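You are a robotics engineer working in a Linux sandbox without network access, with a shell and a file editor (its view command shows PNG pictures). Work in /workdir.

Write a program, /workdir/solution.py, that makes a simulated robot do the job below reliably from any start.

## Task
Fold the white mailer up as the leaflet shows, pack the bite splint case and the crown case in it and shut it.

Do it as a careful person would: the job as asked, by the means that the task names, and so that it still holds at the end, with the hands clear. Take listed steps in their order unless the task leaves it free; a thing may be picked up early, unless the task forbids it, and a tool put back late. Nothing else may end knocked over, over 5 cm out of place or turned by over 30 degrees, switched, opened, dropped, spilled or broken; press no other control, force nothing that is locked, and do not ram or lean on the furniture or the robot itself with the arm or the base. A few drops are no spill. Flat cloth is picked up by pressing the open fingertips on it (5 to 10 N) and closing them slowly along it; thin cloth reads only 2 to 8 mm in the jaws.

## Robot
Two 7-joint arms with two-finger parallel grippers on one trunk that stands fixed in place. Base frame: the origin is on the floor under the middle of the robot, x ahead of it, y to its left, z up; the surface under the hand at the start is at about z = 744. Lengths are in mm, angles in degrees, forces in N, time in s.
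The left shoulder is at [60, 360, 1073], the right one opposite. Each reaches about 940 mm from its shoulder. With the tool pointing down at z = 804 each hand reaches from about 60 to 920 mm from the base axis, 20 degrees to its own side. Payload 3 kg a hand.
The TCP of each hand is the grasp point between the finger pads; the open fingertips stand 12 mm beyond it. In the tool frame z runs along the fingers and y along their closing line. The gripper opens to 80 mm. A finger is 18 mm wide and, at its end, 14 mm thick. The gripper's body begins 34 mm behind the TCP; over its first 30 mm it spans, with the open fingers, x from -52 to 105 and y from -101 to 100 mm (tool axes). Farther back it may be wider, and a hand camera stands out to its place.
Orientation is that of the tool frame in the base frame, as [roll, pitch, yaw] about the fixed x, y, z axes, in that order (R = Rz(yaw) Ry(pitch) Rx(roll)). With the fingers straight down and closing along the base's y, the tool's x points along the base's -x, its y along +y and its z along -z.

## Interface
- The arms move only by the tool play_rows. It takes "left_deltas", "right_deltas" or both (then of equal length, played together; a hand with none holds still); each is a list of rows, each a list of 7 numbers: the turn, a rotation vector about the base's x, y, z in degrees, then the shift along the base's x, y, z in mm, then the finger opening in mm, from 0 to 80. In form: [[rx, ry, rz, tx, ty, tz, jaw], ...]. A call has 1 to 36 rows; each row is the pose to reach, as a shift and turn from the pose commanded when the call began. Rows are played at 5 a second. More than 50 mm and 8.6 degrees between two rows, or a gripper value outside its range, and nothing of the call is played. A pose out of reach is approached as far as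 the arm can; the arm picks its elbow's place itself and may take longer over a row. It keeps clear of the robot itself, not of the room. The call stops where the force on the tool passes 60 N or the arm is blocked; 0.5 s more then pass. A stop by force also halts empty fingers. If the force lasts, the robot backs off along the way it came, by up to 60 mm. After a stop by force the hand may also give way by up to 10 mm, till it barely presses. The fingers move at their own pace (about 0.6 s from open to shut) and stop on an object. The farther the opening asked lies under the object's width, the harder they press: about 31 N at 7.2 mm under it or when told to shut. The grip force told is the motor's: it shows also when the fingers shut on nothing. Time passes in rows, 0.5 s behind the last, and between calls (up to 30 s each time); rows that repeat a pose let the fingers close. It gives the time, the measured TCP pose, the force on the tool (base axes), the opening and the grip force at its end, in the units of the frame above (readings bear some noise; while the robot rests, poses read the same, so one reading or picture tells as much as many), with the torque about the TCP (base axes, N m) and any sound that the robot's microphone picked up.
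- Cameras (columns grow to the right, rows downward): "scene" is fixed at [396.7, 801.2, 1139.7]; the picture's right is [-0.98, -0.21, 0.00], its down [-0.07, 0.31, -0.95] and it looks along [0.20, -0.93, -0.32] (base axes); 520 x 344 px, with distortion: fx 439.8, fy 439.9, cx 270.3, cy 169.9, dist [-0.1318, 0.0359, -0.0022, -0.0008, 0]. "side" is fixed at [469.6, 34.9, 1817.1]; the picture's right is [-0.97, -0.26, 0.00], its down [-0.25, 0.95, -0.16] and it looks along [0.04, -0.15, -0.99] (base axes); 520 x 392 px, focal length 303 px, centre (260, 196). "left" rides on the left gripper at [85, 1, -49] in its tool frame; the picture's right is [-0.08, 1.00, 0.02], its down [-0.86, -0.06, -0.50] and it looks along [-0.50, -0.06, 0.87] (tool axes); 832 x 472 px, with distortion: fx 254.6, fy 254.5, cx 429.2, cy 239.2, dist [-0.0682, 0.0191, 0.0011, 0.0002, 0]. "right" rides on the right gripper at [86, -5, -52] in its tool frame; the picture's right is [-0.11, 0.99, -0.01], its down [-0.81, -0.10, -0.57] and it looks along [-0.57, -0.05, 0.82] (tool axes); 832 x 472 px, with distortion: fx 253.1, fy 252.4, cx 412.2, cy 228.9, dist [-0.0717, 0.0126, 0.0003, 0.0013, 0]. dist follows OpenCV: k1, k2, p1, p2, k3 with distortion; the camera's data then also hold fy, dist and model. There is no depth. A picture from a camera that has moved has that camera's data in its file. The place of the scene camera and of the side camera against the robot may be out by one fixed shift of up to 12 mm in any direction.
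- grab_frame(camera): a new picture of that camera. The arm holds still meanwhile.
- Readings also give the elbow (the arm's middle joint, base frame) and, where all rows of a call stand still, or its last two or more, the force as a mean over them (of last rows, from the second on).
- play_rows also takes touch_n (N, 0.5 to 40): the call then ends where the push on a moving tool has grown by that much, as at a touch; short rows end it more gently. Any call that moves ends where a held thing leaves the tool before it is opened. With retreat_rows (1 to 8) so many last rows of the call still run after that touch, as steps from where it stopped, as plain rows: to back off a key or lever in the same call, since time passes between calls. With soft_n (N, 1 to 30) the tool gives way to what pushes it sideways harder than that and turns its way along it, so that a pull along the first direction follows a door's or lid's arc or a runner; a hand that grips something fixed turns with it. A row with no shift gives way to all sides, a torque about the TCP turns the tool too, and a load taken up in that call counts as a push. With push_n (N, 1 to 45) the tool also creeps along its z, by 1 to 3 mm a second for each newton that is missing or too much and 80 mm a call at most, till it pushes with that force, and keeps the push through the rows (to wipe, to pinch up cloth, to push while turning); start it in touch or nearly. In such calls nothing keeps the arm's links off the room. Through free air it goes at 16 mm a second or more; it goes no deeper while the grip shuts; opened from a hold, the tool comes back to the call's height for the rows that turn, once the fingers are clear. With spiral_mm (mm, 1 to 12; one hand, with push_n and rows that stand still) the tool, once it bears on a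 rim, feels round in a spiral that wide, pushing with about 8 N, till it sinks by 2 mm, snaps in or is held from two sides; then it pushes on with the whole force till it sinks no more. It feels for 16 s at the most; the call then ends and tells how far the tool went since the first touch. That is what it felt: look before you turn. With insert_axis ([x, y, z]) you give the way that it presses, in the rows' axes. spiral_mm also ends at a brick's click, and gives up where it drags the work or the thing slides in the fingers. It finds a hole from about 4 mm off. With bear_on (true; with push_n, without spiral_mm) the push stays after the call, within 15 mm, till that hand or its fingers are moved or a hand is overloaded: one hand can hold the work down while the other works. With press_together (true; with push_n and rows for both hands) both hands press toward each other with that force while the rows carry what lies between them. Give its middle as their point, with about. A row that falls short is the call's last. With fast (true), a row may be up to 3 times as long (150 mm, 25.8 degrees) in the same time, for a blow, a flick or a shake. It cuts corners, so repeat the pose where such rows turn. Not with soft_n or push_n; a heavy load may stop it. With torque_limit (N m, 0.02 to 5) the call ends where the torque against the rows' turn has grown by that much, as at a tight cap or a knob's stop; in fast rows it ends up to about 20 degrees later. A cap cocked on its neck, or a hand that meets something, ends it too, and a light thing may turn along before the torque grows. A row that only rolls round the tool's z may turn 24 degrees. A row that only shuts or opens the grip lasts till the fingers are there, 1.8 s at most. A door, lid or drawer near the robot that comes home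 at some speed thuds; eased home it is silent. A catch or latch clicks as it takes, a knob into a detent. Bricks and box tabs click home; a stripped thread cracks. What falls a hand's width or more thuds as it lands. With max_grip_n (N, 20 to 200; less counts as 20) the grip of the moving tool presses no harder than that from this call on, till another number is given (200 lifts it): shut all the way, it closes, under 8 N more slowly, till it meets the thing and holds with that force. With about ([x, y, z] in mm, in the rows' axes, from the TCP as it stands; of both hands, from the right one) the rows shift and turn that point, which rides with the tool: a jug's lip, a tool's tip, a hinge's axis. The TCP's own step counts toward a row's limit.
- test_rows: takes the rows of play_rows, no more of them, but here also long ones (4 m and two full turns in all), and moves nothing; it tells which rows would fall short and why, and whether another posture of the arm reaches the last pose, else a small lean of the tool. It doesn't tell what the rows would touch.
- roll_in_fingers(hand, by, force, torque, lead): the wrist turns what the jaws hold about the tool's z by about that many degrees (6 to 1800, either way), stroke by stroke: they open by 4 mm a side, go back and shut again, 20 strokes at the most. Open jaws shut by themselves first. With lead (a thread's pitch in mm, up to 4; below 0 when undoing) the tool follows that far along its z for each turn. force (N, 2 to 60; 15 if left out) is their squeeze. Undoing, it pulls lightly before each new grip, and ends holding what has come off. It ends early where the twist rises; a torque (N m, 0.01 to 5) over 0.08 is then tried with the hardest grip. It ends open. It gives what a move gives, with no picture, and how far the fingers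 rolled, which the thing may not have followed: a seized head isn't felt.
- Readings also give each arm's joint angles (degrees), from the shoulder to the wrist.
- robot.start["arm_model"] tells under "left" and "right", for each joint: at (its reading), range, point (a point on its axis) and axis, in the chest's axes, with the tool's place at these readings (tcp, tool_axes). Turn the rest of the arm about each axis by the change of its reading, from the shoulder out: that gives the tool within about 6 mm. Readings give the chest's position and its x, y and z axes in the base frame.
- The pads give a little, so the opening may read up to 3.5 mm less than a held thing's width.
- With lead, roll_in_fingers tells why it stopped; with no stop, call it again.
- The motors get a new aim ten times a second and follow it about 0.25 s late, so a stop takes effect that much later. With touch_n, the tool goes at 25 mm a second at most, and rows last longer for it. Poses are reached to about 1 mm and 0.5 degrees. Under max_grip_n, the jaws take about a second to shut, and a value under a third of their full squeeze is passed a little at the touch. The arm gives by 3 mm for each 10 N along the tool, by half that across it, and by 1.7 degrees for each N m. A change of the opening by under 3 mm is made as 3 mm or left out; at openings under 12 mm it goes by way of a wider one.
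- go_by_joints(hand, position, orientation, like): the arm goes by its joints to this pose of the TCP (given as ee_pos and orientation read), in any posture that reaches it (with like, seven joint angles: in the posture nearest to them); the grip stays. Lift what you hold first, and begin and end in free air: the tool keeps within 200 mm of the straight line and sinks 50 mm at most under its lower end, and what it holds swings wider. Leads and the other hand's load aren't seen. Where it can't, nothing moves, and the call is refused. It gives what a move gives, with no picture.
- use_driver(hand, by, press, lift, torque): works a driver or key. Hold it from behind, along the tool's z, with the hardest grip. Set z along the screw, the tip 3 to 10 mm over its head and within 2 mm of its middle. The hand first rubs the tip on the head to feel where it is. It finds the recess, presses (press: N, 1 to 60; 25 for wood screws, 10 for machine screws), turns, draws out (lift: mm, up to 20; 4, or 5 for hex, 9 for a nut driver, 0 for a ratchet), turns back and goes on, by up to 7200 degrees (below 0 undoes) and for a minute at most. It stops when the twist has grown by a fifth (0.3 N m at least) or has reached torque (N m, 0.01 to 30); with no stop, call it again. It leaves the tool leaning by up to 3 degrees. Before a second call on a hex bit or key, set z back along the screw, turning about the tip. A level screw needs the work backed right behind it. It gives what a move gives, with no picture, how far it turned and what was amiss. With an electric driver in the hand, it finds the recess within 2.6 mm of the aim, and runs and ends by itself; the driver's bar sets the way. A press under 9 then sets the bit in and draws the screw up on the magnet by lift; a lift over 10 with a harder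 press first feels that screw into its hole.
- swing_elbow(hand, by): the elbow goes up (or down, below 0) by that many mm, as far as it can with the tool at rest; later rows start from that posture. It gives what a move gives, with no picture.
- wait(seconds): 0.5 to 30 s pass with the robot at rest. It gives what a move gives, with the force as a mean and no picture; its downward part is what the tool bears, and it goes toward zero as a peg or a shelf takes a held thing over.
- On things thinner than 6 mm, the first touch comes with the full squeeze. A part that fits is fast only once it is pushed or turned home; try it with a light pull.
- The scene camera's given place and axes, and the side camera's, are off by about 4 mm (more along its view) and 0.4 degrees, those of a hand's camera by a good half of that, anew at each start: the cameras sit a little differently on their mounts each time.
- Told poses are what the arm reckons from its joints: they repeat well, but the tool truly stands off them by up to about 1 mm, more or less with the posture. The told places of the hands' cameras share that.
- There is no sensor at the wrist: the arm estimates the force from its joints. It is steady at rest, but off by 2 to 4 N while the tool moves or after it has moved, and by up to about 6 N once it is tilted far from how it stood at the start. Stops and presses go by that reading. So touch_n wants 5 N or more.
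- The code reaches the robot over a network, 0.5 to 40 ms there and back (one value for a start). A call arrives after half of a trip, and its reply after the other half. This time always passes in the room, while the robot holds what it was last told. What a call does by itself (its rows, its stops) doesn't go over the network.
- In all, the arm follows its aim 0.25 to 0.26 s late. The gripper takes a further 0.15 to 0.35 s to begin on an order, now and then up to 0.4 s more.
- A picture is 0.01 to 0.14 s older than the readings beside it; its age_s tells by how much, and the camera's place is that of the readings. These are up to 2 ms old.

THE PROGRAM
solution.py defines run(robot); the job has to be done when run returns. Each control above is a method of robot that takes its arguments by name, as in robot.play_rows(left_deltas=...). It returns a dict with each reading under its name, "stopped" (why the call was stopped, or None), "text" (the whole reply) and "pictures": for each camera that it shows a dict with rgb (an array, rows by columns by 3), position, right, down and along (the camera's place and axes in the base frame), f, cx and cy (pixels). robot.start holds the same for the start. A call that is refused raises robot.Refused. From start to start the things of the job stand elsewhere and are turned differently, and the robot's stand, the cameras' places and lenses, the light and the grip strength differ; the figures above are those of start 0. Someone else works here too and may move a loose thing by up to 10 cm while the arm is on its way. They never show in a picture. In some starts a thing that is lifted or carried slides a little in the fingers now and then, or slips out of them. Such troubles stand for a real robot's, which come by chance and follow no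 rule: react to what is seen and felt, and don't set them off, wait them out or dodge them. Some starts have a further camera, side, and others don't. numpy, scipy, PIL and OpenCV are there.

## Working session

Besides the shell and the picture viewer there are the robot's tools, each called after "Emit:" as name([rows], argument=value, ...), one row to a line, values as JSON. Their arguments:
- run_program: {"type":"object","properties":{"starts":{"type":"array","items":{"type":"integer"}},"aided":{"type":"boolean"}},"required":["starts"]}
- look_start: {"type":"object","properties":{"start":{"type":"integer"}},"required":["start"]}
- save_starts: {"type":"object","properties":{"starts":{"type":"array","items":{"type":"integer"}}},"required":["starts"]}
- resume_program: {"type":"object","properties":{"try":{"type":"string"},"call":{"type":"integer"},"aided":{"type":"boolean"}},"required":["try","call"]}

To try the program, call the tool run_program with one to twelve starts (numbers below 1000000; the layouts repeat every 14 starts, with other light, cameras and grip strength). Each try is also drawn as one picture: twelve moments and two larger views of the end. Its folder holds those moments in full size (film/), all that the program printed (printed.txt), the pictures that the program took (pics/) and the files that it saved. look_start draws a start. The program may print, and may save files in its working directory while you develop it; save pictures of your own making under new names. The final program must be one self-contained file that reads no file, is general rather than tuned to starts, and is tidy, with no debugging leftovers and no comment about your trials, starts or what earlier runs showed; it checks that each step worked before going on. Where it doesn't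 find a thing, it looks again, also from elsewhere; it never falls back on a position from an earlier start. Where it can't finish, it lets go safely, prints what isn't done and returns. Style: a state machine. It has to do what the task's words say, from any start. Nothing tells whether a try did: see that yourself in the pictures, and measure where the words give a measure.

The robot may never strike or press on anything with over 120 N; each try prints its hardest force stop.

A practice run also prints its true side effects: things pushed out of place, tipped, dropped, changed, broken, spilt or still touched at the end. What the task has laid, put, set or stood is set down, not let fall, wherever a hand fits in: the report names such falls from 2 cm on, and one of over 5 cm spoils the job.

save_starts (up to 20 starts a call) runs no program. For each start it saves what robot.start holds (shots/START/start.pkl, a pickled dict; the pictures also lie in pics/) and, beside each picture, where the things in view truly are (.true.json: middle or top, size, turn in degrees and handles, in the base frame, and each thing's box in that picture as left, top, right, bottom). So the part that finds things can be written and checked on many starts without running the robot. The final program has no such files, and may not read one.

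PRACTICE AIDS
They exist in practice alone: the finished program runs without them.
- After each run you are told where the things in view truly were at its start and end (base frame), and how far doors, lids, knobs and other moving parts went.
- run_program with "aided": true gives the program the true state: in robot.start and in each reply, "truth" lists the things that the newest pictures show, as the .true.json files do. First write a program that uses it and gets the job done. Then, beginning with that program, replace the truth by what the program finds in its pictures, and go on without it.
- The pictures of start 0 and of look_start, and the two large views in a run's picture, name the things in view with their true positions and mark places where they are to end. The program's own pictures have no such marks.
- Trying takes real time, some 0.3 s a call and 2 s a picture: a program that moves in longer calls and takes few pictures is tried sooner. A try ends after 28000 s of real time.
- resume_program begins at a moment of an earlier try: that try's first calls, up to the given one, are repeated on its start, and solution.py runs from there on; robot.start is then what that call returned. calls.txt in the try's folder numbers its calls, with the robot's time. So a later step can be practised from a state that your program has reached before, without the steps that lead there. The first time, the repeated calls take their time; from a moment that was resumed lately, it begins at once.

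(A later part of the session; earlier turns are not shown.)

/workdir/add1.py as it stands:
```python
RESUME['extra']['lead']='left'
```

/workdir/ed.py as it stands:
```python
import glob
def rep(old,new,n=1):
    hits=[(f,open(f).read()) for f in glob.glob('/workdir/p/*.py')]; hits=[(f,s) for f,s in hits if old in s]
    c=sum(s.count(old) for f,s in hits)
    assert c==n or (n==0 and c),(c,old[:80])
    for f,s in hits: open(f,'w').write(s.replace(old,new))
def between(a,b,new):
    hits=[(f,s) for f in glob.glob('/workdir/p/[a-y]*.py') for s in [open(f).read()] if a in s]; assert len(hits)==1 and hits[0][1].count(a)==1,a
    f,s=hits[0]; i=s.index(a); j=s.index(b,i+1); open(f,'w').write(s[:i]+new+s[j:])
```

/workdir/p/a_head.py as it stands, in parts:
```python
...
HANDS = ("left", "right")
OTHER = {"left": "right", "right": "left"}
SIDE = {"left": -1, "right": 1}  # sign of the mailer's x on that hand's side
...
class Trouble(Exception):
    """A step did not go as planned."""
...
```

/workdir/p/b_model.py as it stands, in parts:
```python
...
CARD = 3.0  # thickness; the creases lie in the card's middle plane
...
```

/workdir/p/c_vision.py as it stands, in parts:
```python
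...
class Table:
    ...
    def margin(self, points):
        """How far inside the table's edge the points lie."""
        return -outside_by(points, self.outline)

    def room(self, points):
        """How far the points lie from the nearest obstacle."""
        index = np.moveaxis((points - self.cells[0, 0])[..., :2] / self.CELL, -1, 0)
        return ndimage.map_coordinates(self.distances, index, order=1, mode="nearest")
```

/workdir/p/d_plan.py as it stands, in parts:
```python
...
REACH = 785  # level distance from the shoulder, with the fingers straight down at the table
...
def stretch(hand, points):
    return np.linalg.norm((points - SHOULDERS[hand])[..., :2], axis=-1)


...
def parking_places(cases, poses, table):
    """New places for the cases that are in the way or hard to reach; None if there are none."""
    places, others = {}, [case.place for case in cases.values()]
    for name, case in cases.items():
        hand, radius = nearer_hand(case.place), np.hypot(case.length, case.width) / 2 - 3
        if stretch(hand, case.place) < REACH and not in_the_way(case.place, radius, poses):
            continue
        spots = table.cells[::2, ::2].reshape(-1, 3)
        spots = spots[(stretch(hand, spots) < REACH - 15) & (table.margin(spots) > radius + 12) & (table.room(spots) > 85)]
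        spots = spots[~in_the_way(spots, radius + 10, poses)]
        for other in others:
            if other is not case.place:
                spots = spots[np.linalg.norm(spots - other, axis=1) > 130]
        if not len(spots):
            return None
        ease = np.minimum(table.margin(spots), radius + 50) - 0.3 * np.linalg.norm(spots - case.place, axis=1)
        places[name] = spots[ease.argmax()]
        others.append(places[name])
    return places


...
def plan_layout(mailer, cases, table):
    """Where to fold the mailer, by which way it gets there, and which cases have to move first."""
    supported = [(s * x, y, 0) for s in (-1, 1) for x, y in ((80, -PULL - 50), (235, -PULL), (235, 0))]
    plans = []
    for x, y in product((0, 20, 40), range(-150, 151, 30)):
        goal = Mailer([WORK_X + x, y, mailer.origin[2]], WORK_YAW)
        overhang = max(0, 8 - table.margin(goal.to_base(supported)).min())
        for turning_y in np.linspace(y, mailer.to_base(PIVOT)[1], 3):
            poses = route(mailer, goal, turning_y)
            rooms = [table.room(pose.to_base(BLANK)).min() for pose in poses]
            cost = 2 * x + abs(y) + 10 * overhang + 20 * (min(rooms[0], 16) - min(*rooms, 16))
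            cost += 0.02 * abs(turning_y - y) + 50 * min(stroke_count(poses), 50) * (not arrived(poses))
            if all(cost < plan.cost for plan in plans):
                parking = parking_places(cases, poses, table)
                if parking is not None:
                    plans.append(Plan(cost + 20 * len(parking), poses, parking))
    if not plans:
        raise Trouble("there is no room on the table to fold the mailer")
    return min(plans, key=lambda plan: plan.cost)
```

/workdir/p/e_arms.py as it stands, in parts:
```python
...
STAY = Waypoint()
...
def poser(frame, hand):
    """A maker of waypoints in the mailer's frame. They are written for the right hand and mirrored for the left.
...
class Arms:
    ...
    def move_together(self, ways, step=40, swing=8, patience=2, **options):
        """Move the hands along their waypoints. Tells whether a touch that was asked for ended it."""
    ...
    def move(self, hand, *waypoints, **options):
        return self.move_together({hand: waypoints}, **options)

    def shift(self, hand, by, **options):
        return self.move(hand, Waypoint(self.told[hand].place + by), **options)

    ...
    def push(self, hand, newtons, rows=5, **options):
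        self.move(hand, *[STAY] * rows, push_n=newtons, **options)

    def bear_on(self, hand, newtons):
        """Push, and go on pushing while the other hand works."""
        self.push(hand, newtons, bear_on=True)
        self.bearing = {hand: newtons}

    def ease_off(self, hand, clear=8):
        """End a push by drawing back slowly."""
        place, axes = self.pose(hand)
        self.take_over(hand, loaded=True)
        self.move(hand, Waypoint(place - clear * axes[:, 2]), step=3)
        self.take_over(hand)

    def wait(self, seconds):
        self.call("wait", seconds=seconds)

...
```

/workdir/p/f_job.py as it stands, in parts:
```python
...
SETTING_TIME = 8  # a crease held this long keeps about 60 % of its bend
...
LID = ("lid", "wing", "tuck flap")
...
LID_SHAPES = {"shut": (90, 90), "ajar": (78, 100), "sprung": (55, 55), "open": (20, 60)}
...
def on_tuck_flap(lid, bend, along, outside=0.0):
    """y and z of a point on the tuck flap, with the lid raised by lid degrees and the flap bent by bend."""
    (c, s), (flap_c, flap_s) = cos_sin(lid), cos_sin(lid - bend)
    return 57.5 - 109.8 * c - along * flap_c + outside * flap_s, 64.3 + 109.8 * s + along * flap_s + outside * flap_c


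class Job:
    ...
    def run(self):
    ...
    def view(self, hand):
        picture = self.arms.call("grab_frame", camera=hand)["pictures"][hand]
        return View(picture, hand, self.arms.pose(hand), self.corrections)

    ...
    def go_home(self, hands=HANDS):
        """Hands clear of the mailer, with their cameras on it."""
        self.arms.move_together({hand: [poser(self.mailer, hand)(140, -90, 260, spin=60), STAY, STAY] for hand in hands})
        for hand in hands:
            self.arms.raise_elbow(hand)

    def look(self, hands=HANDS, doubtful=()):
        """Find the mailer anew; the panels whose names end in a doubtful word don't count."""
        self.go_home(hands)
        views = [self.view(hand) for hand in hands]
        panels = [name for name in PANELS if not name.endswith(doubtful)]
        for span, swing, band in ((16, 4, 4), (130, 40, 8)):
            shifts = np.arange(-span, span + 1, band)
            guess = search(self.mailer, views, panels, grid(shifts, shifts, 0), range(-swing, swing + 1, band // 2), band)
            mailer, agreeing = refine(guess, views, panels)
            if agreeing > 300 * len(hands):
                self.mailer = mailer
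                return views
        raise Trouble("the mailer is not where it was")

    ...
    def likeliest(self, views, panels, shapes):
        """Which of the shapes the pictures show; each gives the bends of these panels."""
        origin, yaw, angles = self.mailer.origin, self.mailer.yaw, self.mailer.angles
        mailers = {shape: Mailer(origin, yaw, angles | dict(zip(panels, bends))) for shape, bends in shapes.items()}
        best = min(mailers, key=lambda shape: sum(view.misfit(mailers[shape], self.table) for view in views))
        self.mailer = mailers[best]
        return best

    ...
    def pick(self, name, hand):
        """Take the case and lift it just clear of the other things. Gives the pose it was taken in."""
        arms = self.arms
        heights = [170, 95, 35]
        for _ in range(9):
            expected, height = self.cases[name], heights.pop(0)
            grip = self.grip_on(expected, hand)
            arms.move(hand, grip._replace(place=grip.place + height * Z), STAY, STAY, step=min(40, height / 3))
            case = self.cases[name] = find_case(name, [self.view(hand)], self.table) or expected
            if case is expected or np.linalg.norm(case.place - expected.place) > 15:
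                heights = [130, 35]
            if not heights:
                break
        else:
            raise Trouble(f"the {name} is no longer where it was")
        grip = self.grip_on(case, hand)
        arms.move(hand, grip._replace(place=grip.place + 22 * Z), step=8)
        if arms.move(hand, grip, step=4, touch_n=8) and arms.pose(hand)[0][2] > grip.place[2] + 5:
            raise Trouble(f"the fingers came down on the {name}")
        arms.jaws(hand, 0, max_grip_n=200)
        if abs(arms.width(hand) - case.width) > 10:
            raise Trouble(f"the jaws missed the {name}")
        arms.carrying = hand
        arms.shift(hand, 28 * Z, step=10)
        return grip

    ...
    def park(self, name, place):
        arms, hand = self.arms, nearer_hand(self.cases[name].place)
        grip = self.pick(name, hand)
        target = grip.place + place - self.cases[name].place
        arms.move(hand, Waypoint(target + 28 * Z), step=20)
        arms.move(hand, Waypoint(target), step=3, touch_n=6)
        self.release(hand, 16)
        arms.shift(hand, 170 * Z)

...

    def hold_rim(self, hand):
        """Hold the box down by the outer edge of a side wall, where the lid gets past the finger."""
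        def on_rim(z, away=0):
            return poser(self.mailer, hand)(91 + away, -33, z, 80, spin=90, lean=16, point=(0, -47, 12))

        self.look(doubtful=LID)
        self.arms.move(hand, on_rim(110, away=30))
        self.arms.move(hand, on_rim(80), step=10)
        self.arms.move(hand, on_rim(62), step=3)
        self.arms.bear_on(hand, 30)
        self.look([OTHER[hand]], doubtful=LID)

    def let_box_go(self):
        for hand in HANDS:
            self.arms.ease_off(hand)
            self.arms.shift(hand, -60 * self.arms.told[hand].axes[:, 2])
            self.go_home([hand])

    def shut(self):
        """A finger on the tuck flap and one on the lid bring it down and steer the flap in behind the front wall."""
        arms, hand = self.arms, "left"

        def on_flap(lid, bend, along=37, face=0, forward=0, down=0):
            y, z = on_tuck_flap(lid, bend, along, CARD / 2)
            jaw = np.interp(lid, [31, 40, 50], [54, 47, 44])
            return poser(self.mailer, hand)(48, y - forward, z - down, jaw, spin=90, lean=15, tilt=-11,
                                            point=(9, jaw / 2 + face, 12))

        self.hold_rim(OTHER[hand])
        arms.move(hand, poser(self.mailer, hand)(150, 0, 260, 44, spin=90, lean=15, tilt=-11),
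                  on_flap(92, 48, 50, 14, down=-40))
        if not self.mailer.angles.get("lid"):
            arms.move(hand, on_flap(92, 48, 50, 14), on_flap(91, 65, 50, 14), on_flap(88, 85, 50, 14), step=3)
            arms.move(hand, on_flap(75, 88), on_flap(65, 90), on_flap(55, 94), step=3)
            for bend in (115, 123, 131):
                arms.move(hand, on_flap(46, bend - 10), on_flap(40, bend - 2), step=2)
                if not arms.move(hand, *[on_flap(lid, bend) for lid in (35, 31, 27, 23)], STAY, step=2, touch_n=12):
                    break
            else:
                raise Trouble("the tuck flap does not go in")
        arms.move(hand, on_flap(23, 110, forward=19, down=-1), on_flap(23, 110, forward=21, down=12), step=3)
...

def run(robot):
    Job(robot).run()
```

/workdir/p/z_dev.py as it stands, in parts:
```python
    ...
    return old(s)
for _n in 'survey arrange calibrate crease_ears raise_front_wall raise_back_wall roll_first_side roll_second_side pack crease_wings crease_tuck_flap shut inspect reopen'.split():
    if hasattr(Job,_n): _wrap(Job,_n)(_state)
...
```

```bash
cd /workdir && ./ts 478 550 $(ls runs | tail -1) | grep -vE "hold_rim|go_home|let_box" | sed -E 's/\|r [^|]*\| /| /; s/Lw=.. Rw=..//' | cut -c1-130; tail -2 runs/$(ls runs | tail -1)/log.txt
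```

```text
479 inspect:1350 |l -139.9,-89.8,259.7 F -2,2,1 w79.7 | lid=54 tuck=54  @2.3,8.0,-0.3 y-6.9
look 482 moved 2.4,7.2 -6.0 L 1370 @-0.2,0.8,-0.3 y-0.8 lid=54 tuck=54 
483 inspect:1352 |l -150.0,-49.9,190.3 F -2,-0,-1 w79.7 | lid=54 tuck=54  @-0.2,0.8,-0.3 y-0.8
shape lid sprung [3156, 1937, 499, 2490] lid=54 tuck=54 
== reopen call 485 t1063
look 488 moved 0.2,-0.3 -0.4 L 1180 @-0.4,1.1,-0.3 y-0.4 lid=54 tuck=54 
look 494 moved -1.0,0.4 -1.0 L 590 @-0.8,2.5,-0.3 y1.6 lid=54 tuck=54 
495 stand_aside:1271 |l -269.0,-20.6,220.3 F -3,1,0 w79.7 | lid=54 tuck=54  @-0.8,2.5,-0.3 y1.6
496 reopen:1367 |l -143.2,-59.3,102.2 F -6,-1,-2 w35.5 | lid=54 tuck=54  @-0.8,2.5,-0.3 y1.6
497 reopen:1368 |l -53.3,-51.3,116.5 F -6,-2,-5 w0.0 | lid=48 tuck=55  @-3.8,8.0,6.7 y-1.4 TILT4
498 reopen:1368 |l -55.0,58.4,174.0 F -5,-1,-0 w0.0 | lid=31 tuck=51  @-17.9,66.4,17.7 y-16.4 TILT11
499 reopen:1368 |l -54.7,94.1,168.4 F -6,-3,-1 w0.0 | lid=31 tuck=50  @-8.4,86.5,13.7 y-20.4 TILT8
500 reopen:1369 |l -54.6,94.2,168.6 F -6,-3,-1 w0.0 | lid=31 tuck=50  @-8.8,88.5,13.7 y-22.4 TILT8
501 reopen:1370 |l -111.4,-3.5,159.9 F -5,-1,-2 w0.0 | lid=42 tuck=50  @-8.8,39.7,-0.3 y5.6
502 reopen:1370 |l -115.1,-4.3,159.0 F -6,-2,-1 w0.0 | lid=42 tuck=50  @-8.8,39.7,-0.3 y5.6
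== shut call 508 t1122
look 511 moved -7.5,38.5 5.6 L 1150 @-1.2,1.3,-0.3 y0.0 lid=42 tuck=50 
look 517 moved 0.1,2.0 0.7 L 625 @-2.5,1.2,-0.3 y-0.7 lid=47 tuck=58 
518 shut:1330 |l -39.4,60.5,258.7 F -3,0,1 w43.7 | lid=47 tuck=58  @-2.5,1.2,-0.3 y-0.7
519 shut:1333 |l -39.6,39.0,187.1 F -1,-0,2 w43.7 | lid=47 tuck=58  @-3.5,1.1,-0.3 y-0.7
520 shut:1334 |l -39.4,-13.9,137.5 F -4,-0,1 w43.7 | lid=52 tuck=58  @-3.5,1.1,-0.3 y-0.7
521 shut:1336 |l -39.9,-15.9,106.7 F -1,-1,3 w46.8 | lid=73 tuck=58  @-3.6,2.1,-0.3 y-0.7
NOTE 522 shut:1337 stopped in row 14 (left hand): the force on the tool changed by as much as was asked
522 shut:1337 |l -39.5,-15.9,93.7 F -2,0,3 w52.6 | lid=80 tuck=58 0 @-3.6,2.1,-0.3 y-0.7
523 shut:1336 |l -39.0,-11.1,104.4 F -3,-1,2 w47.5 | lid=75 tuck=58  @-2.6,3.2,-0.3 y-1.7
NOTE 524 shut:1337 stopped in row 11 (left hand): the force on the tool changed by as much as was asked
524 shut:1337 |l -39.5,-10.2,94.5 F -3,0,4 w53.5 | lid=80 tuck=58 2 @-3.6,3.1,-0.3 y-1.7
525 shut:1336 |l -39.2,-6.4,104.1 F -5,-0,2 w46.8 | lid=75 tuck=58  @-2.8,5.2,-0.3 y-1.7
NOTE 526 shut:1337 stopped in row 11 (left hand): the force on the tool changed by as much as was asked
526 shut:1337 |l -39.3,-4.7,95.6 F -3,2,4 w53.8 | lid=79 tuck=58  @-3.7,4.1,-0.3 y-1.7
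shut: the tuck flap does not go in
527 withdraw:797 |l -40.0,-5.3,95.3 F -2,-0,3 w46.8 | lid=79 tuck=58  @-3.7,4.1,-0.3 y-1.7
528 withdraw:799 |l -39.8,-4.6,95.8 F -2,2,2 w58.6 | lid=78 tuck=58  @-4.6,2.0,-0.3 y0.3
529 withdraw:800 |l -63.0,-21.3,180.3 F -4,1,0 w58.8 | lid=54 tuck=58  @-4.6,2.0,-0.3 y0.3
530 withdraw:801 |l -63.5,-22.3,269.6 F -3,0,1 w58.8 | lid=54 tuck=58  @-4.6,2.0,-0.3 y0.3
531 withdraw:797 | lid=54 tuck=58  @-4.6,2.0,0.7 y-0.7 TILT1
532 withdraw:799 | lid=54 tuck=58  @-4.6,2.0,0.7 y-0.7 TILT1
533 withdraw:800 | lid=54 tuck=58  @-2.4,0.2,-0.3 y-1.7
534 withdraw:801 | lid=54 tuck=58  @-2.4,0.2,-0.3 y-1.7
== inspect call 534 t1180
535 inspect:1350 |l -63.4,-21.4,268.8 F -3,1,1 w58.8 | lid=54 tuck=58  @-2.4,0.2,-0.3 y-1.7
look 538 moved -1.8,-1.4 -1.8 L 1025 @-0.6,1.6,-0.3 y0.2 lid=54 tuck=58 
539 inspect:1352 |l -149.7,-49.7,189.5 F -3,0,0 w58.8 | lid=54 tuck=58  @-0.6,1.6,-0.3 y0.2
shape lid sprung [3190, 1991, 533, 2534] lid=54 tuck=58 
== reopen call 541 t1193
look 544 moved 0.3,-0.3 0.4 L 1125 @-0.9,1.9,-0.3 y-0.2 lid=54 tuck=58 
look 550 moved 19.5,0.6 -1.1 L 440 @-21.6,1.7,-0.3 y0.9 lid=54 tuck=58 
Not done: the step 'shut' and all that follows it. The mailer is not packed and shut.
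END t1649 lid=42 tuck=50 Lw=88 Rw=95 Lt=88 Rt=88 bite  -10,42,13 y6 crown 43,42,12 y6
```

```bash
cd /workdir && cat > /tmp/e.py <<'EOF'
from ed import *
between('''    def hold_rim(self, hand):''','''def run(robot):''','''    def hold_rim(self, hand):
        """Hold the box down by the outer edge of a side wall, where the lid gets past the finger."""
        def on_rim(z, away=0):
            return poser(self.mailer, hand)(91 + away, -33, z, 80, spin=90, lean=16, point=(0, -47, 12))

        self.arms.move(hand, on_rim(110, away=30))
        self.arms.move(hand, on_rim(80), step=10)
        self.arms.move(hand, on_rim(62), step=3)
        self.arms.bear_on(hand, 30)

    def shut(self):
        """A finger on the tuck flap and one on the lid bring it down and steer the flap in behind the front wall."""
        arms, hand, helper = self.arms, "left", "right"

        def on_flap(raised, bend, along=37, face=0, forward=0, down=0, jaw=None):
            y, z = on_tuck_flap(raised, bend, along, CARD / 2)
            jaw = jaw or np.interp(raised, [31, 40, 50], [54, 47, 44])
            return poser(self.mailer, hand)(48, y - forward, z - down, jaw, spin=90, lean=15, tilt=-11,
                                            point=(9, jaw / 2 + face, 12))

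        def steer_in():
            for bend in (115, 123, 131):
                arms.move(hand, on_flap(46, bend - 10), on_flap(40, bend - 2), step=2)
                if not arms.move(hand, *[on_flap(raised, bend) for raised in (35, 31, 27, 23)], STAY, step=2, touch_n=12):
                    return
            raise Trouble("the tuck flap does not go in")

        self.look(doubtful=("tuck flap",))
        self.hold_rim(helper)
        self.look([hand], doubtful=("tuck flap",))
        arms.move(hand, poser(self.mailer, hand)(150, 0, 260, 44, spin=90, lean=15, tilt=-11))
        lid, flap = 91 - self.mailer.angles.get("lid", -1), self.mailer.angles["tuck flap"]
        if lid > 55:
            arms.move(hand, on_flap(lid, flap, 50, 14, down=-40))
            arms.move(hand, on_flap(lid, flap, 50, 14), on_flap(lid - 1, 65, 50, 14), on_flap(lid - 4, 85, 50, 14),
                      on_flap(min(lid - 4, 75), 88), on_flap(65, 90), on_flap(55, 94), step=3)
            steer_in()
        elif flap < 80:  # the lid has sprung back from a miss: a push on the flap's edge bends it and lifts the lid
            arms.move(hand, on_flap(lid, flap, 55, forward=15, down=-50, jaw=80))
            arms.move(hand, on_flap(lid, flap, 55, forward=15, down=10, jaw=80), on_flap(42, 85, 55, down=10, jaw=80),
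                      on_flap(46, 105, 55, down=4, jaw=80), step=3)
            steer_in()
        else:
            arms.move(hand, on_flap(23, 110, forward=19, down=-50))
        arms.move(hand, on_flap(23, 110, forward=19, down=-1), on_flap(23, 110, forward=21, down=12), step=3)
        arms.push(hand, 12, rows=8)
        arms.wait(SETTING_TIME + 2)
        for each in (hand, helper):
            arms.ease_off(each)
            arms.shift(each, 60 * Z)
            self.go_home([each])
        self.mailer.angles.update({"lid": 90, "tuck flap": 90})
        return self.inspect

    def inspect(self):
        """See that the lid stays shut by itself."""
        self.arms.wait(SETTING_TIME)
        self.look(doubtful=LID)
        self.arms.move_together({hand: [poser(self.mailer, hand)(150, -50, 190, spin=90, lean=25), STAY, STAY]
                                 for hand in HANDS})
        shape = self.likeliest([self.view(hand) for hand in HANDS], ["lid", "tuck flap"], LID_SHAPES)
        return None if shape == "shut" else self.shut


''')
rep('shut inspect reopen','shut inspect')
EOF
PYTHONPATH=. python /tmp/e.py && echo 'Job.MOST_VISITS=2' > add1.py && ./mk resume=055_start6:478 add=add1.py
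```

```text
(no output)
```

Emit:
resume_program(try="055_start6", call=478, aided=true)

```text
start 6: the program ran to its end; ended at 1183 s after 66 calls; force stops 0; side effects: none; picture: runs/059_start6/film.png
truly, at the start (base frame, mm): white mailer middle [555.0, -98.0, 736.0], turned -128.0 degrees; bite splint case middle [805.0, 145.0, 745.0], turned 122.0 degrees; white mailer inside top [559.0, -101.0, 738.0], turned -128.0 degrees; crown case middle [419.0, -453.0, 744.0], turned -146.0 degrees; white mailer right inner wall middle [439.0, -247.0, 736.0], turned to 0.0 degrees (shut 90.0, open 0.0); white mailer right wall top middle [460.0, -220.0, 736.0], turned to 0.0 degrees (shut 90.0, open 0.0); white mailer right back ear middle [556.0, -238.0, 736.0], turned to 0.0 degrees (shut 90.0, open 0.0); white mailer right outer wall middle [481.0, -192.0, 736.0], turned to -0.0 degrees (shut 90.0, open 0.0); white mailer right lid wing middle [631.0, -285.0, 736.0], turned to 0.0 degrees (shut 90.0, open 0.0); white mailer right front ear middle [419.0, -131.0, 736.0], turned to -0.0 degrees (shut 90.0, open 0.0); white mailer back wall middle [625.0, -153.0, 736.0], turned to -0.0 degrees (shut 90.0, open 0.0); white mailer lid middle [693.0, -206.0, 736.0], turned to -0.0 degrees (shut 90.0, open 0.0); white mailer front wall middle [487.0, -44.0, 736.0], turned to 0.0 degrees (shut 90.0, open 0.0); white mailer tuck flap middle [758.0, -257.0, 736.0], turned to -0.0 degrees (shut 90.0, open 0.0); white mailer left back ear middle [692.0, -65.0, 736.0], turned to 0.0 degrees (shut 90.0, open 0.0); white mailer left lid wing middle [755.0, -127.0, 736.0], turned to 0.0 degrees (shut 90.0, open 0.0)
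truly, at the end (base frame, mm): white mailer middle [575.0, -37.0, 736.0], turned -100.0 degrees; bite splint case middle [584.0, -4.0, 748.0], turned 171.0 degrees; white mailer inside top [579.0, -38.0, 738.0], turned -100.0 degrees; crown case middle [571.0, -65.0, 747.0], turned -100.0 degrees; white mailer right wall top middle [560.0, -121.0, 799.0], turned to 89.0 degrees (shut 90.0, open 0.0); white mailer left wall top middle [591.0, 46.0, 799.0], turned to 88.9 degrees (shut 90.0, open 0.0); white mailer right lid wing middle [563.0, -111.0, 774.0], turned to 95.4 degrees (shut 90.0, open 0.0); white mailer right outer wall middle [560.0, -125.0, 768.0], turned to 89.6 degrees (shut 90.0, open 0.0); white mailer right inner wall middle [561.0, -118.0, 768.0], turned to 90.3 degrees (shut 90.0, open 0.0); white mailer left lid wing middle [590.0, 36.0, 774.0], turned to 95.0 degrees (shut 90.0, open 0.0); white mailer left outer wall middle [591.0, 50.0, 768.0], turned to 89.6 degrees (shut 90.0, open 0.0); white mailer left inner wall middle [590.0, 43.0, 768.0], turned to 90.5 degrees (shut 90.0, open 0.0); white mailer lid middle [576.0, -38.0, 797.0], turned to 91.4 degrees (shut 90.0, open 0.0); white mailer front wall middle [520.0, -27.0, 767.0], turned to 89.5 degrees (shut 90.0, open 0.0); white mailer tuck flap middle [523.0, -28.0, 767.0], turned to 88.2 degrees (shut 90.0, open 0.0); white mailer back wall middle [631.0, -47.0, 768.0], turned to 90.9 degrees (shut 90.0, open 0.0)
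truly, parts that move: white mailer right inner wall turns from 90 (shut) to 0 (open) degrees: 0 at the start, 0 to 90.4 on the way, 90.3 at the end; white mailer right wall top turns from 90 (shut) to 0 (open) degrees: 0 at the start, 0 to 89 on the way, 89 at the end; white mailer right back ear turns from 90 (shut) to 0 (open) degrees: 0 at the start, 0 to 0 on the way, 0 at the end; white mailer right outer wall turns from 90 (shut) to 0 (open) degrees: -0 at the start, -0 to 90.4 on the way, 89.6 at the end; white mailer right lid wing turns from 90 (shut) to 0 (open) degrees: 0 at the start, 0 to 95.4 on the way, 95.4 at the end; white mailer right front ear turns from 90 (shut) to 0 (open) degrees: -0 at the start, -0 to 89.5 on the way, 89.5 at the end; white mailer back wall turns from 90 (shut) to 0 (open) degrees: -0 at the start, -0 to 91 on the way, 90.9 at the end; white mailer lid turns from 90 (shut) to 0 (open) degrees: -0 at the start, -0 to 91.5 on the way, 91.4 at the end
```

```bash
cd /workdir && ./ts 484 512 $(ls runs | tail -1) | grep -vE "hold_rim|go_home|let_box" | sed -E 's/\|r [^|]*\| /| /; s/Lw=.. Rw=..//' | cut -c1-130; tail -2 runs/$(ls runs | tail -1)/log.txt
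```

```text
look 488 moved 0.4,-0.6 -0.5 L 1385 @-0.6,1.4,-0.3 y-0.3 lid=54 tuck=54 
look 494 moved -1.5,0.3 -1.0 L 725 @-0.2,1.9,-0.3 y1.7 lid=54 tuck=54 
495 shut:1331 |l -150.8,-0.1,260.3 F -3,1,-1 w51.6 | lid=54 tuck=54  @-0.2,1.9,-0.3 y1.7
496 shut:1339 |l -40.4,-58.6,172.7 F -3,1,0 w79.4 | lid=54 tuck=54  @-0.2,1.9,-0.3 y1.7
497 shut:1340 |l -40.5,-14.4,103.3 F -4,-5,4 w79.7 | B=88 lid=44 tuck=88  @-0.6,3.9,-0.3 y0.7
498 shut:1340 |l -40.1,-9.1,104.5 F -5,-6,4 w79.7 | B=87 lid=44 tuck=89  @-1.0,5.8,-0.3 y-0.3
499 shut:1342 |l -44.1,-11.0,116.7 F -9,-0,16 w61.2 | lid=29 tuck=107  @-5.6,-2.1,-0.3 y5.7
NOTE 500 shut:1342 stopped in row 6 (left hand): the force on the tool changed by as much as was asked
500 shut:1342 |l -44.4,-8.4,117.2 F -4,-0,8 w59.3 | lid=29 tuck=110  @-5.4,-3.1,-0.3 y5.7
501 shut:1342 |l -44.1,-7.3,117.8 F -13,-2,26 w59.5 | B=88 lid=30 tuck=109  @-5.4,-3.1,-0.3 y5.7
NOTE 502 shut:1342 stopped in row 6 (left hand): the force on the tool changed by as much as was asked
502 shut:1342 |l -44.8,-4.0,118.5 F -5,-2,6 w58.1 | B=87 lid=29 tuck=112  @-5.6,-2.1,-0.3 y5.7
503 shut:1342 |l -44.4,-1.1,119.1 F -13,-3,29 w57.4 | B=85 lid=31 tuck=112  @-5.6,-2.1,-0.3 y5.7
NOTE 504 shut:1342 stopped in row 5 (left hand): the force on the tool changed by as much as was asked
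504 shut:1342 |l -44.5,1.1,120.1 F -2,-0,8 w52.6 | B=87 lid=28 tuck=121  @-5.6,-2.1,-0.3 y5.7
shut: the tuck flap does not go in
NOTE 505 withdraw:797 stopped in row 1 (left hand): the held thing left the tool
505 withdraw:797 |l -44.5,-1.0,119.9 F -3,-2,-1 w38.9 | lid=32 tuck=134  @-5.6,-2.1,-0.3 y5.7
506 withdraw:797 |l -44.6,0.7,120.4 F -3,-2,-3 w47.0 | B=88 lid=34 tuck=131  @-5.6,-2.1,-0.3 y5.7
507 withdraw:799 |l -44.5,0.8,120.0 F -3,-1,-3 w59.0 | B=88 lid=36 tuck=127  @-5.6,-2.1,-0.3 y5.7
508 withdraw:800 |l -67.1,-22.7,204.3 F -2,-0,-1 w59.0 | lid=42 tuck=73  @-5.6,-2.1,-0.3 y5.7
509 withdraw:801 |l -66.1,-23.9,267.6 F -3,2,1 w59.0 | lid=42 tuck=73  @-5.6,-2.1,-0.3 y5.7
510 withdraw:797 | lid=42 tuck=73  @-5.8,-1.2,0.7 y4.7 TILT1
511 withdraw:799 | lid=42 tuck=73  @-5.8,-1.2,0.7 y4.7 TILT1
512 withdraw:800 | lid=43 tuck=73  @-1.3,-3.4,-0.3 y3.7
Not done: the step 'inspect' and all that follows it. The mailer is not packed and shut.
END t1183 lid=91 tuck=88 Lw=95 Rw=95 bite  -33,9,13 y-2 crown 29,3,12 y-3
```

```bash
cd /workdir && ./ts 519 540 $(ls runs | tail -1) | grep -vE "hold_rim|go_home|let_box" | sed -E 's/\|r [^|]*\| /| /; s/Lw=.. Rw=..//' | cut -c1-130
```

```text
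look 523 moved 0.3,-0.1 0.0 L 1675 @-0.8,0.2,-0.3 y-0.2 lid=43 tuck=73 
look 529 moved -0.6,1.4 0.2 L 850 @-1.5,0.7,-0.3 y-0.4 lid=43 tuck=73 
530 shut:1331 |l -150.1,0.4,259.9 F -4,1,0 w43.9 | lid=43 tuck=73  @-1.5,0.7,-0.3 y-0.4
531 shut:1339 |l -39.9,-59.1,172.2 F -2,1,0 w79.9 | lid=43 tuck=73  @-1.5,0.7,-0.3 y-0.4
532 shut:1340 |l -40.1,-14.7,102.7 F -2,-3,2 w79.9 | lid=44 tuck=95  @-2.6,1.5,-0.3 y-0.4
533 shut:1340 |l -40.0,-9.3,104.1 F -4,-4,4 w79.9 | B=87 lid=45 tuck=97  @-2.7,2.5,-0.3 y-0.4
534 shut:1342 |l -40.2,-15.5,106.7 F -3,-2,2 w46.8 | lid=52 tuck=109  @-2.7,2.5,-0.3 y-0.4
535 shut:1342 |l -40.0,-17.2,78.7 F -5,-3,3 w54.5 | lid=73 tuck=110  @-2.8,3.5,-0.3 y-0.4
536 shut:1345 |l -39.9,-40.4,66.7 F -3,2,3 w54.2 | lid=86 tuck=94  @-2.8,3.5,-0.3 y-0.4
537 shut:1346 |l -38.1,-38.9,59.1 F -7,-2,9 w54.0 | lid=92 tuck=88  @-2.8,3.5,-0.3 y-0.4
538 shut:1347 |l -37.8,-38.5,59.2 F -8,-2,9 w54.0 | lid=92 tuck=88  @-2.8,3.5,-0.3 y-0.4
539 shut:1349 |l -40.8,-41.1,66.2 F -5,1,-1 w54.0 | lid=92 tuck=88  @-2.8,3.5,-0.3 y-0.4
540 shut:1350 |l -40.7,-41.2,125.5 F -3,-1,1 w54.0 | lid=92 tuck=88  @-2.8,3.5,-0.3 y-0.4
```

```bash
cd /workdir && cat > /tmp/e.py <<'EOF'
from ed import *
rep('''forward=15, down=10, jaw=80), on_flap(42, 85, 55, down=10, jaw=80),
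                      on_flap(46, 105, 55, down=4, jaw=80), step=3)''','''forward=15, down=6, jaw=80), on_flap(42, 85, 55, down=6, jaw=80),
                      on_flap(46, 105, 55, down=4, jaw=80), step=3)''')
rep('''        spots = spots[(stretch(hand, spots) < REACH - 15) & (table.margin(spots) > radius + 12) & (table.room(spots) > 85)]
''','''        spots = spots[(stretch(hand, spots) < np.minimum(REACH - 15, stretch(OTHER[hand], spots) + 100))]
        spots = spots[(table.margin(spots) > radius + 12) & (table.room(spots) > 85)]
''')
rep('cost + 20 * len(parking)','cost + 40 * len(parking)')
rep('''        grip = self.pick(name, hand)
        target =''','''        arms.shift(OTHER[hand], 200 * SIDE[hand] * Y)
        grip = self.pick(name, hand)
        target =''')
rep('agreeing > 300 * len(hands)','agreeing > 270 * len(hands)')
rep('case.width) > 10','case.width) > 12')
EOF
PYTHONPATH=. python /tmp/e.py && ./mk; cat lg
```

```text
#!/bin/bash
# lg N : logs of the last N runs, short
for d in $(ls -dtr /workdir/runs/* | tail -${1:-1}); do echo "#### $(basename $d)"; python3 - $d <<'P'
import sys,re
out=''
AB={'survey':'sv','calibrate':'cal','crease_ears':'ears','raise_front_wall':'FW','raise_back_wall':'BW','roll_first_side':'R1','roll_second_side':'R2','crease_wings':'wing','crease_tuck_flap':'tuck'}
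for l in open(sys.argv[1]+'/log.txt').read().split('\n'):
    l=re.sub(r' [LR][FB]e=9[2-9]| [LR][ti]=88','',l); l=re.sub(r'; the commanded.*| \(the readings.*|approached as far as the arm can: |the force on the tool passed its |stopped in ','',l)
    m=re.match(r'  look \d+ moved (\S+),(\S+) (\S+) L (\d+) (?:@(\S+),(\S+),\S+ y(\S+))?(.*)',l)
    if m and max(abs(float(m[1])),abs(float(m[2])))<8 and (not m[5] or max(abs(float(m[5])),abs(float(m[6])))<(4.6 if " cc" in out[-8:] else 2.6) and abs(float(m[7]))<1.5) and 'TILT' not in l: out+=f' .{int(m[4])//100}'+''.join('/'+x for x in m[8].split() if x[0] in 'Btl'); continue
    m=re.match(r'  case \w+ +err (\S+),(\S+) ',l)
    if m and abs(float(m[1]))+abs(float(m[2]))<11: continue
    m=re.match(r'  measure .*(ear|wing) (\S+) (\S+)',l)
    if m and float(m[2])>(78 if m[1]=='ear' else 60) and (m[3]=='None' or float(m[3])>85): continue
    if l.startswith(("Done","  plan","  shape lid shut")): continue
    if l.startswith('== arrange') or l.startswith('  plan') and '{}' in l: continue
    if 'heard: click, click' in l: out+=' cc'+l.split()[1]; continue
    if 'held thing left' in l and 'NOTE' in l: out+=' HL'+l.split()[1]; continue
    if l.startswith('=='): a=l.split(); out+=f' [{AB.get(a[1],a[1])} {a[3]}]'
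    elif l: out+='\n'+l[:190]
print(out)
P
done
```

Emit:
run_program(starts=[8,9,12,13], aided=true)

```text
start 8: the program ran to its end; ended at 1082 s after 485 calls; force stops 1, the hardest at 65 N; side effects: none; picture: runs/060_start8/film.png
truly, at the start (base frame, mm): white mailer middle [643.0, -117.0, 741.0], turned 159.0 degrees; bite splint case middle [570.0, 128.0, 749.0], turned 145.0 degrees; white mailer inside top [642.0, -121.0, 742.0], turned 159.0 degrees; crown case middle [468.0, -472.0, 748.0], turned -74.0 degrees; white mailer tuck flap middle [551.0, -357.0, 741.0], turned to -0.0 degrees (shut 90.0, open 0.0); white mailer lid middle [581.0, -280.0, 741.0], turned to -0.0 degrees (shut 90.0, open 0.0); white mailer left lid wing middle [674.0, -316.0, 741.0], turned to 0.0 degrees (shut 90.0, open 0.0); white mailer right lid wing middle [487.0, -244.0, 741.0], turned to 0.0 degrees (shut 90.0, open 0.0); white mailer back wall middle [612.0, -199.0, 741.0], turned to -0.0 degrees (shut 90.0, open 0.0); white mailer left back ear middle [715.0, -238.0, 741.0], turned to 0.0 degrees (shut 90.0, open 0.0); white mailer right back ear middle [510.0, -158.0, 741.0], turned to 0.0 degrees (shut 90.0, open 0.0); white mailer right front ear middle [572.0, 3.0, 741.0], turned to -0.0 degrees (shut 90.0, open 0.0); white mailer front wall middle [675.0, -35.0, 741.0], turned to 0.0 degrees (shut 90.0, open 0.0); white mailer right outer wall middle [531.0, -74.0, 741.0], turned to -0.0 degrees (shut 90.0, open 0.0); white mailer right wall top middle [499.0, -61.0, 741.0], turned to -0.0 degrees (shut 90.0, open 0.0); white mailer left front ear middle [777.0, -76.0, 741.0], turned to -0.0 degrees (shut 90.0, open 0.0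)
truly, at the end (base frame, mm): white mailer middle [575.0, -61.0, 741.0], turned -92.0 degrees; bite splint case middle [576.0, -26.0, 752.0], turned 178.0 degrees; white mailer inside top [579.0, -61.0, 742.0], turned -92.0 degrees; crown case middle [573.0, -84.0, 751.0], turned -92.0 degrees; white mailer left wall top middle [578.0, 25.0, 804.0], turned to 88.2 degrees (shut 90.0, open 0.0); white mailer right wall top middle [571.0, -146.0, 804.0], turned to 89.0 degrees (shut 90.0, open 0.0); white mailer left front ear middle [547.0, 26.0, 771.0], turned to 89.5 degrees (shut 90.0, open 0.0); white mailer right front ear middle [540.0, -144.0, 771.0], turned to 89.5 degrees (shut 90.0, open 0.0); white mailer left outer wall middle [579.0, 28.0, 773.0], turned to 89.6 degrees (shut 90.0, open 0.0); white mailer right outer wall middle [571.0, -149.0, 773.0], turned to 89.6 degrees (shut 90.0, open 0.0); white mailer left lid wing middle [579.0, 14.0, 779.0], turned to 95.9 degrees (shut 90.0, open 0.0); white mailer right lid wing middle [573.0, -135.0, 778.0], turned to 96.0 degrees (shut 90.0, open 0.0); white mailer left inner wall middle [578.0, 21.0, 773.0], turned to 91.2 degrees (shut 90.0, open 0.0); white mailer right inner wall middle [572.0, -142.0, 773.0], turned to 90.4 degrees (shut 90.0, open 0.0); white mailer left back ear middle [609.0, 23.0, 771.0], turned to 89.5 degrees (shut 90.0, open 0.0); white mailer right back ear middle [602.0, -147.0, 771.0], turned to 89.5 degrees (shut 90.0, open 0.0)
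truly, parts that move: white mailer tuck flap turns from 90 (shut) to 0 (open) degrees: -0 at the start, -1.3 to 104.2 on the way, 88.1 at the end; white mailer lid turns from 90 (shut) to 0 (open) degrees: -0 at the start, -2.8 to 91.5 on the way, 91.5 at the end; white mailer left lid wing turns from 90 (shut) to 0 (open) degrees: 0 at the start, 0 to 161.5 on the way, 95.9 at the end; white mailer right lid wing turns from 90 (shut) to 0 (open) degrees: 0 at the start, -0.1 to 161.7 on the way, 96 at the end; white mailer back wall turns from 90 (shut) to 0 (open) degrees: -0 at the start, -0 to 90.9 on the way, 90.9 at the end; white mailer left back ear turns from 90 (shut) to 0 (open) degrees: 0 at the start, 0 to 160.3 on the way, 89.5 at the end; white mailer right back ear turns from 90 (shut) to 0 (open) degrees: 0 at the start, 0 to 160 on the way, 89.5 at the end; white mailer right front ear turns from 90 (shut) to 0 (open) degrees: -0 at the start, -0 to 160 on the way, 89.5 at the end

start 9: the program ran to its end; ended at 1058 s after 464 calls; force stops 0; side effects: none; picture: runs/060_start9/film.png
truly, at the start (base frame, mm): white mailer middle [625.0, 100.0, 736.0], turned -180.0 degrees; bite splint case middle [719.0, 318.0, 745.0], turned -120.0 degrees; white mailer inside top [625.0, 96.0, 738.0], turned -180.0 degrees; crown case middle [593.0, -335.0, 743.0], turned 151.0 degrees; white mailer right front ear middle [515.0, 187.0, 736.0], turned to -0.0 degrees (shut 90.0, open 0.0); white mailer tuck flap middle [625.0, -157.0, 736.0], turned to -0.0 degrees (shut 90.0, open 0.0); white mailer lid middle [625.0, -74.0, 736.0], turned to -0.0 degrees (shut 90.0, open 0.0); white mailer front wall middle [625.0, 188.0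, 736.0], turned to 0.0 degrees (shut 90.0, open 0.0); white mailer left lid wing middle [725.0, -74.0, 736.0], turned to 0.0 degrees (shut 90.0, open 0.0); white mailer right outer wall middle [505.0, 100.0, 736.0], turned to -0.0 degrees (shut 90.0, open 0.0); white mailer right wall top middle [470.0, 100.0, 736.0], turned to -0.0 degrees (shut 90.0, open 0.0); white mailer right inner wall middle [436.0, 100.0, 736.0], turned to -0.0 degrees (shut 90.0, open 0.0); white mailer right lid wing middle [524.0, -74.0, 736.0], turned to 0.0 degrees (shut 90.0, open 0.0); white mailer back wall middle [625.0, 12.0, 736.0], turned to -0.0 degrees (shut 90.0, open 0.0); white mailer left back ear middle [735.0, 14.0, 736.0], turned to 0.0 degrees (shut 90.0, open 0.0); white mailer right back ear middle [515.0, 14.0, 736.0], turned to 0.0 degrees (shut 90.0, open 0.0)
truly, at the end (base frame, mm): white mailer middle [562.0, 3.0, 736.0], turned -90.0 degrees; bite splint case middle [560.0, 39.0, 748.0], turned 179.0 degrees; white mailer inside top [566.0, 3.0, 738.0], turned -90.0 degrees; crown case middle [561.0, -23.0, 746.0], turned 179.0 degrees; white mailer right wall top middle [561.0, -82.0, 799.0], turned to 89.6 degrees (shut 90.0, open 0.0); white mailer left wall top middle [563.0, 88.0, 799.0], turned to 88.2 degrees (shut 90.0, open 0.0); white mailer right front ear middle [530.0, -82.0, 767.0], turned to 89.5 degrees (shut 90.0, open 0.0); white mailer left front ear middle [531.0, 88.0, 767.0], turned to 89.5 degrees (shut 90.0, open 0.0); white mailer right outer wall middle [561.0, -86.0, 768.0], turned to 89.6 degrees (shut 90.0, open 0.0); white mailer right lid wing middle [563.0, -72.0, 774.0], turned to 94.3 degrees (shut 90.0, open 0.0); white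 mailer left outer wall middle [563.0, 91.0, 768.0], turned to 89.6 degrees (shut 90.0, open 0.0); white mailer left lid wing middle [564.0, 78.0, 774.0], turned to 94.3 degrees (shut 90.0, open 0.0); white mailer right inner wall middle [562.0, -79.0, 768.0], turned to 89.8 degrees (shut 90.0, open 0.0); white mailer left inner wall middle [563.0, 84.0, 769.0], turned to 91.1 degrees (shut 90.0, open 0.0); white mailer right back ear middle [592.0, -83.0, 766.0], turned to 89.5 degrees (shut 90.0, open 0.0); white mailer left back ear middle [594.0, 88.0, 766.0], turned to 89.5 degrees (shut 90.0, open 0.0)
truly, parts that move: white mailer right front ear turns from 90 (shut) to 0 (open) degrees: -0 at the start, -0 to 157.2 on the way, 89.5 at the end; white mailer tuck flap turns from 90 (shut) to 0 (open) degrees: -0 at the start, -0.2 to 115.2 on the way, 88.1 at the end; white mailer lid turns from 90 (shut) to 0 (open) degrees: -0 at the start, -2.2 to 91.5 on the way, 91.5 at the end; white mailer front wall turns from 90 (shut) to 0 (open) degrees: 0 at the start, 0 to 92.4 on the way, 89.4 at the end; white mailer left lid wing turns from 90 (shut) to 0 (open) degrees: 0 at the start, 0 to 159 on the way, 94.3 at the end; white mailer right outer wall turns from 90 (shut) to 0 (open) degrees: -0 at the start, -1.2 to 90.5 on the way, 89.6 at the end; white mailer right wall top turns from 90 (shut) to 0 (open) degrees: -0 at the start, -0.4 to 92.1 on the way, 89.6 at the end; white mailer right inner wall turns from 90 (shut) to 0 (open) degrees: -0 at the start, -0 to 135.3 on the way, 89.8 at the end

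start 12: the program ran to its end; ended at 1134 s after 522 calls; force stops 1, the hardest at 68 N; side effects: none; picture: runs/060_start12/film.png
truly, at the start (base frame, mm): white mailer middle [710.0, 158.0, 750.0], turned 48.0 degrees; bite splint case middle [662.0, 477.0, 759.0], turned -131.0 degrees; white mailer inside top [707.0, 160.0, 752.0], turned 48.0 degrees; crown case middle [837.0, -48.0, 758.0], turned 72.0 degrees; white mailer tuck flap middle [520.0, 331.0, 750.0], turned to -0.0 degrees (shut 90.0, open 0.0); white mailer lid middle [581.0, 275.0, 750.0], turned to -0.0 degrees (shut 90.0, open 0.0); white mailer left lid wing middle [513.0, 201.0, 750.0], turned to 0.0 degrees (shut 90.0, open 0.0); white mailer right lid wing middle [648.0, 350.0, 750.0], turned to 0.0 degrees (shut 90.0, open 0.0); white mailer back wall middle [645.0, 217.0, 750.0], turned to -0.0 degrees (shut 90.0, open 0.0); white mailer left back ear middle [572.0, 135.0, 750.0], turned to 0.0 degrees (shut 90.0, open 0.0); white mailer right back ear middle [720.0, 297.0, 750.0], turned to 0.0 degrees (shut 90.0, open 0.0)
truly, at the end (base frame, mm): white mailer middle [556.0, -4.0, 750.0], turned -87.0 degrees; bite splint case middle [551.0, 33.0, 762.0], turned -177.0 degrees; white mailer inside top [560.0, -3.0, 752.0], turned -87.0 degrees; crown case middle [555.0, -29.0, 761.0], turned 93.0 degrees; white mailer right wall top middle [561.0, -89.0, 813.0], turned to 93.6 degrees (shut 90.0, open 0.0); white mailer left wall top middle [551.0, 81.0, 813.0], turned to 91.8 degrees (shut 90.0, open 0.0); white mailer right front ear middle [529.0, -90.0, 781.0], turned to 89.7 degrees (shut 90.0, open 0.0); white mailer left front ear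 middle [519.0, 79.0, 781.0], turned to 89.5 degrees (shut 90.0, open 0.0); white mailer right outer wall middle [561.0, -92.0, 782.0], turned to 89.6 degrees (shut 90.0, open 0.0); white mailer left lid wing middle [552.0, 73.0, 788.0], turned to 91.2 degrees (shut 90.0, open 0.0); white mailer left outer wall middle [551.0, 85.0, 782.0], turned to 89.6 degrees (shut 90.0, open 0.0); white mailer right lid wing middle [561.0, -78.0, 788.0], turned to 95.7 degrees (shut 90.0, open 0.0); white mailer right inner wall middle [561.0, -85.0, 782.0], turned to 85.7 degrees (shut 90.0, open 0.0); white mailer left inner wall middle [551.0, 78.0, 782.0], turned to 87.5 degrees (shut 90.0, open 0.0); white mailer right back ear middle [592.0, -87.0, 780.0], turned to 89.7 degrees (shut 90.0, open 0.0); white mailer left back ear middle [582.0, 83.0, 780.0], turned to 89.5 degrees (shut 90.0, open 0.0)
truly, parts that move: white mailer tuck flap turns from 90 (shut) to 0 (open) degrees: -0 at the start, -0 to 110.7 on the way, 88.1 at the end; white mailer lid turns from 90 (shut) to 0 (open) degrees: -0 at the start, -2.3 to 91.5 on the way, 91.5 at the end; white mailer left lid wing turns from 90 (shut) to 0 (open) degrees: 0 at the start, 0 to 160.5 on the way, 91.2 at the end; white mailer right lid wing turns from 90 (shut) to 0 (open) degrees: 0 at the start, 0 to 161.2 on the way, 95.7 at the end; white mailer back wall turns from 90 (shut) to 0 (open) degrees: -0 at the start, -0 to 90.9 on the way, 90.9 at the end; white mailer left back ear turns from 90 (shut) to 0 (open) degrees: 0 at the start, 0 to 159.6 on the way, 89.5 at the end; white mailer right back ear turns from 90 (shut) to 0 (open) degrees: 0 at the start, 0 to 159.7 on the way, 89.7 at the end; white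 mailer left outer wall turns from 90 (shut) to 0 (open) degrees: -0 at the start, -1.5 to 90.5 on the way, 89.6 at the end

start 13: the program ran to its end; ended at 897 s after 409 calls; force stops 1, the hardest at 68 N; side effects: none; picture: runs/060_start13/film.png
truly, at the start (base frame, mm): white mailer middle [667.0, -262.0, 736.0], turned 132.0 degrees; bite splint case middle [699.0, 62.0, 745.0], turned 54.0 degrees; white mailer inside top [664.0, -265.0, 738.0], turned 132.0 degrees; crown case middle [642.0, -532.0, 743.0], turned -54.0 degrees; white mailer tuck flap middle [476.0, -434.0, 736.0], turned to -0.0 degrees (shut 90.0, open 0.0); white mailer right lid wing middle [470.0, -304.0, 736.0], turned to 0.0 degrees (shut 90.0, open 0.0); white mailer lid middle [538.0, -379.0, 736.0], turned to -0.0 degrees (shut 90.0, open 0.0); white mailer back wall middle [602.0, -321.0, 736.0], turned to -0.0 degrees (shut 90.0, open 0.0); white mailer right back ear middle [529.0, -238.0, 736.0], turned to 0.0 degrees (shut 90.0, open 0.0); white mailer left lid wing middle [604.0, -453.0, 736.0], turned to 0.0 degrees (shut 90.0, open 0.0); white mailer right front ear middle [658.0, -122.0, 736.0], turned to -0.0 degrees (shut 90.0, open 0.0); white mailer right inner wall middle [541.0, -121.0, 736.0], turned to 0.0 degrees (shut 90.0, open 0.0); white mailer right wall top middle [563.0, -147.0, 736.0], turned to 0.0 degrees (shut 90.0, open 0.0); white mailer right outer wall middle [587.0, -173.0, 736.0], turned to -0.0 degrees (shut 90.0, open 0.0); white mailer left back ear middle [676.0, -402.0, 736.0], turned to 0.0 degrees (shut 90.0, open 0.0); white mailer front wall middle [732.0, -203.0, 736.0], turned to 0.0 degrees (shut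 90.0, open 0.0)
truly, at the end (base frame, mm): white mailer middle [566.0, -32.0, 736.0], turned -91.0 degrees; bite splint case middle [568.0, 150.0, 745.0], turned -1.0 degrees; white mailer inside top [570.0, -32.0, 738.0], turned -91.0 degrees; crown case middle [642.0, -532.0, 743.0], turned -54.0 degrees; white mailer left lid wing middle [626.0, 67.0, 855.0], turned to 0.2 degrees (shut 90.0, open 0.0); white mailer tuck flap middle [626.0, -33.0, 937.0], turned to -0.0 degrees (shut 90.0, open 0.0); white mailer left wall top middle [568.0, 53.0, 799.0], turned to 89.8 degrees (shut 90.0, open 0.0); white mailer right lid wing middle [623.0, -133.0, 855.0], turned to 0.2 degrees (shut 90.0, open 0.0); white mailer lid middle [624.0, -33.0, 854.0], turned to -0.5 degrees (shut 90.0, open 0.0); white mailer left outer wall middle [568.0, 57.0, 768.0], turned to 89.6 degrees (shut 90.0, open 0.0); white mailer left inner wall middle [568.0, 49.0, 768.0], turned to 89.6 degrees (shut 90.0, open 0.0); white mailer left front ear middle [536.0, 54.0, 766.0], turned to 89.5 degrees (shut 90.0, open 0.0); white mailer left back ear middle [599.0, 53.0, 767.0], turned to 89.5 degrees (shut 90.0, open 0.0); white mailer right wall top middle [565.0, -117.0, 799.0], turned to 90.8 degrees (shut 90.0, open 0.0); white mailer right outer wall middle [565.0, -121.0, 768.0], turned to 89.6 degrees (shut 90.0, open 0.0); white mailer right front ear middle [534.0, -117.0, 766.0], turned to 89.5 degrees (shut 90.0, open 0.0)
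truly, parts that move: white mailer tuck flap turns from 90 (shut) to 0 (open) degrees: -0 at the start, -0 to -0 on the way, -0 at the end; white mailer right lid wing turns from 90 (shut) to 0 (open) degrees: 0 at the start, 0 to 0.2 on the way, 0.2 at the end; white mailer lid turns from 90 (shut) to 0 (open) degrees: -0 at the start, -1.2 to 0.2 on the way, -0.5 at the end; white mailer back wall turns from 90 (shut) to 0 (open) degrees: -0 at the start, -0.2 to 89.5 on the way, 89.5 at the end; white mailer right back ear turns from 90 (shut) to 0 (open) degrees: 0 at the start, 0 to 159.9 on the way, 89.5 at the end; white mailer left lid wing turns from 90 (shut) to 0 (open) degrees: 0 at the start, 0 to 0.2 on the way, 0.2 at the end; white mailer right front ear turns from 90 (shut) to 0 (open) degrees: -0 at the start, -0 to 158 on the way, 89.5 at the end; white mailer right inner wall turns from 90 (shut) to 0 (open) degrees: 0 at the start, 0 to 136.8 on the way, 88.5 at the end
```

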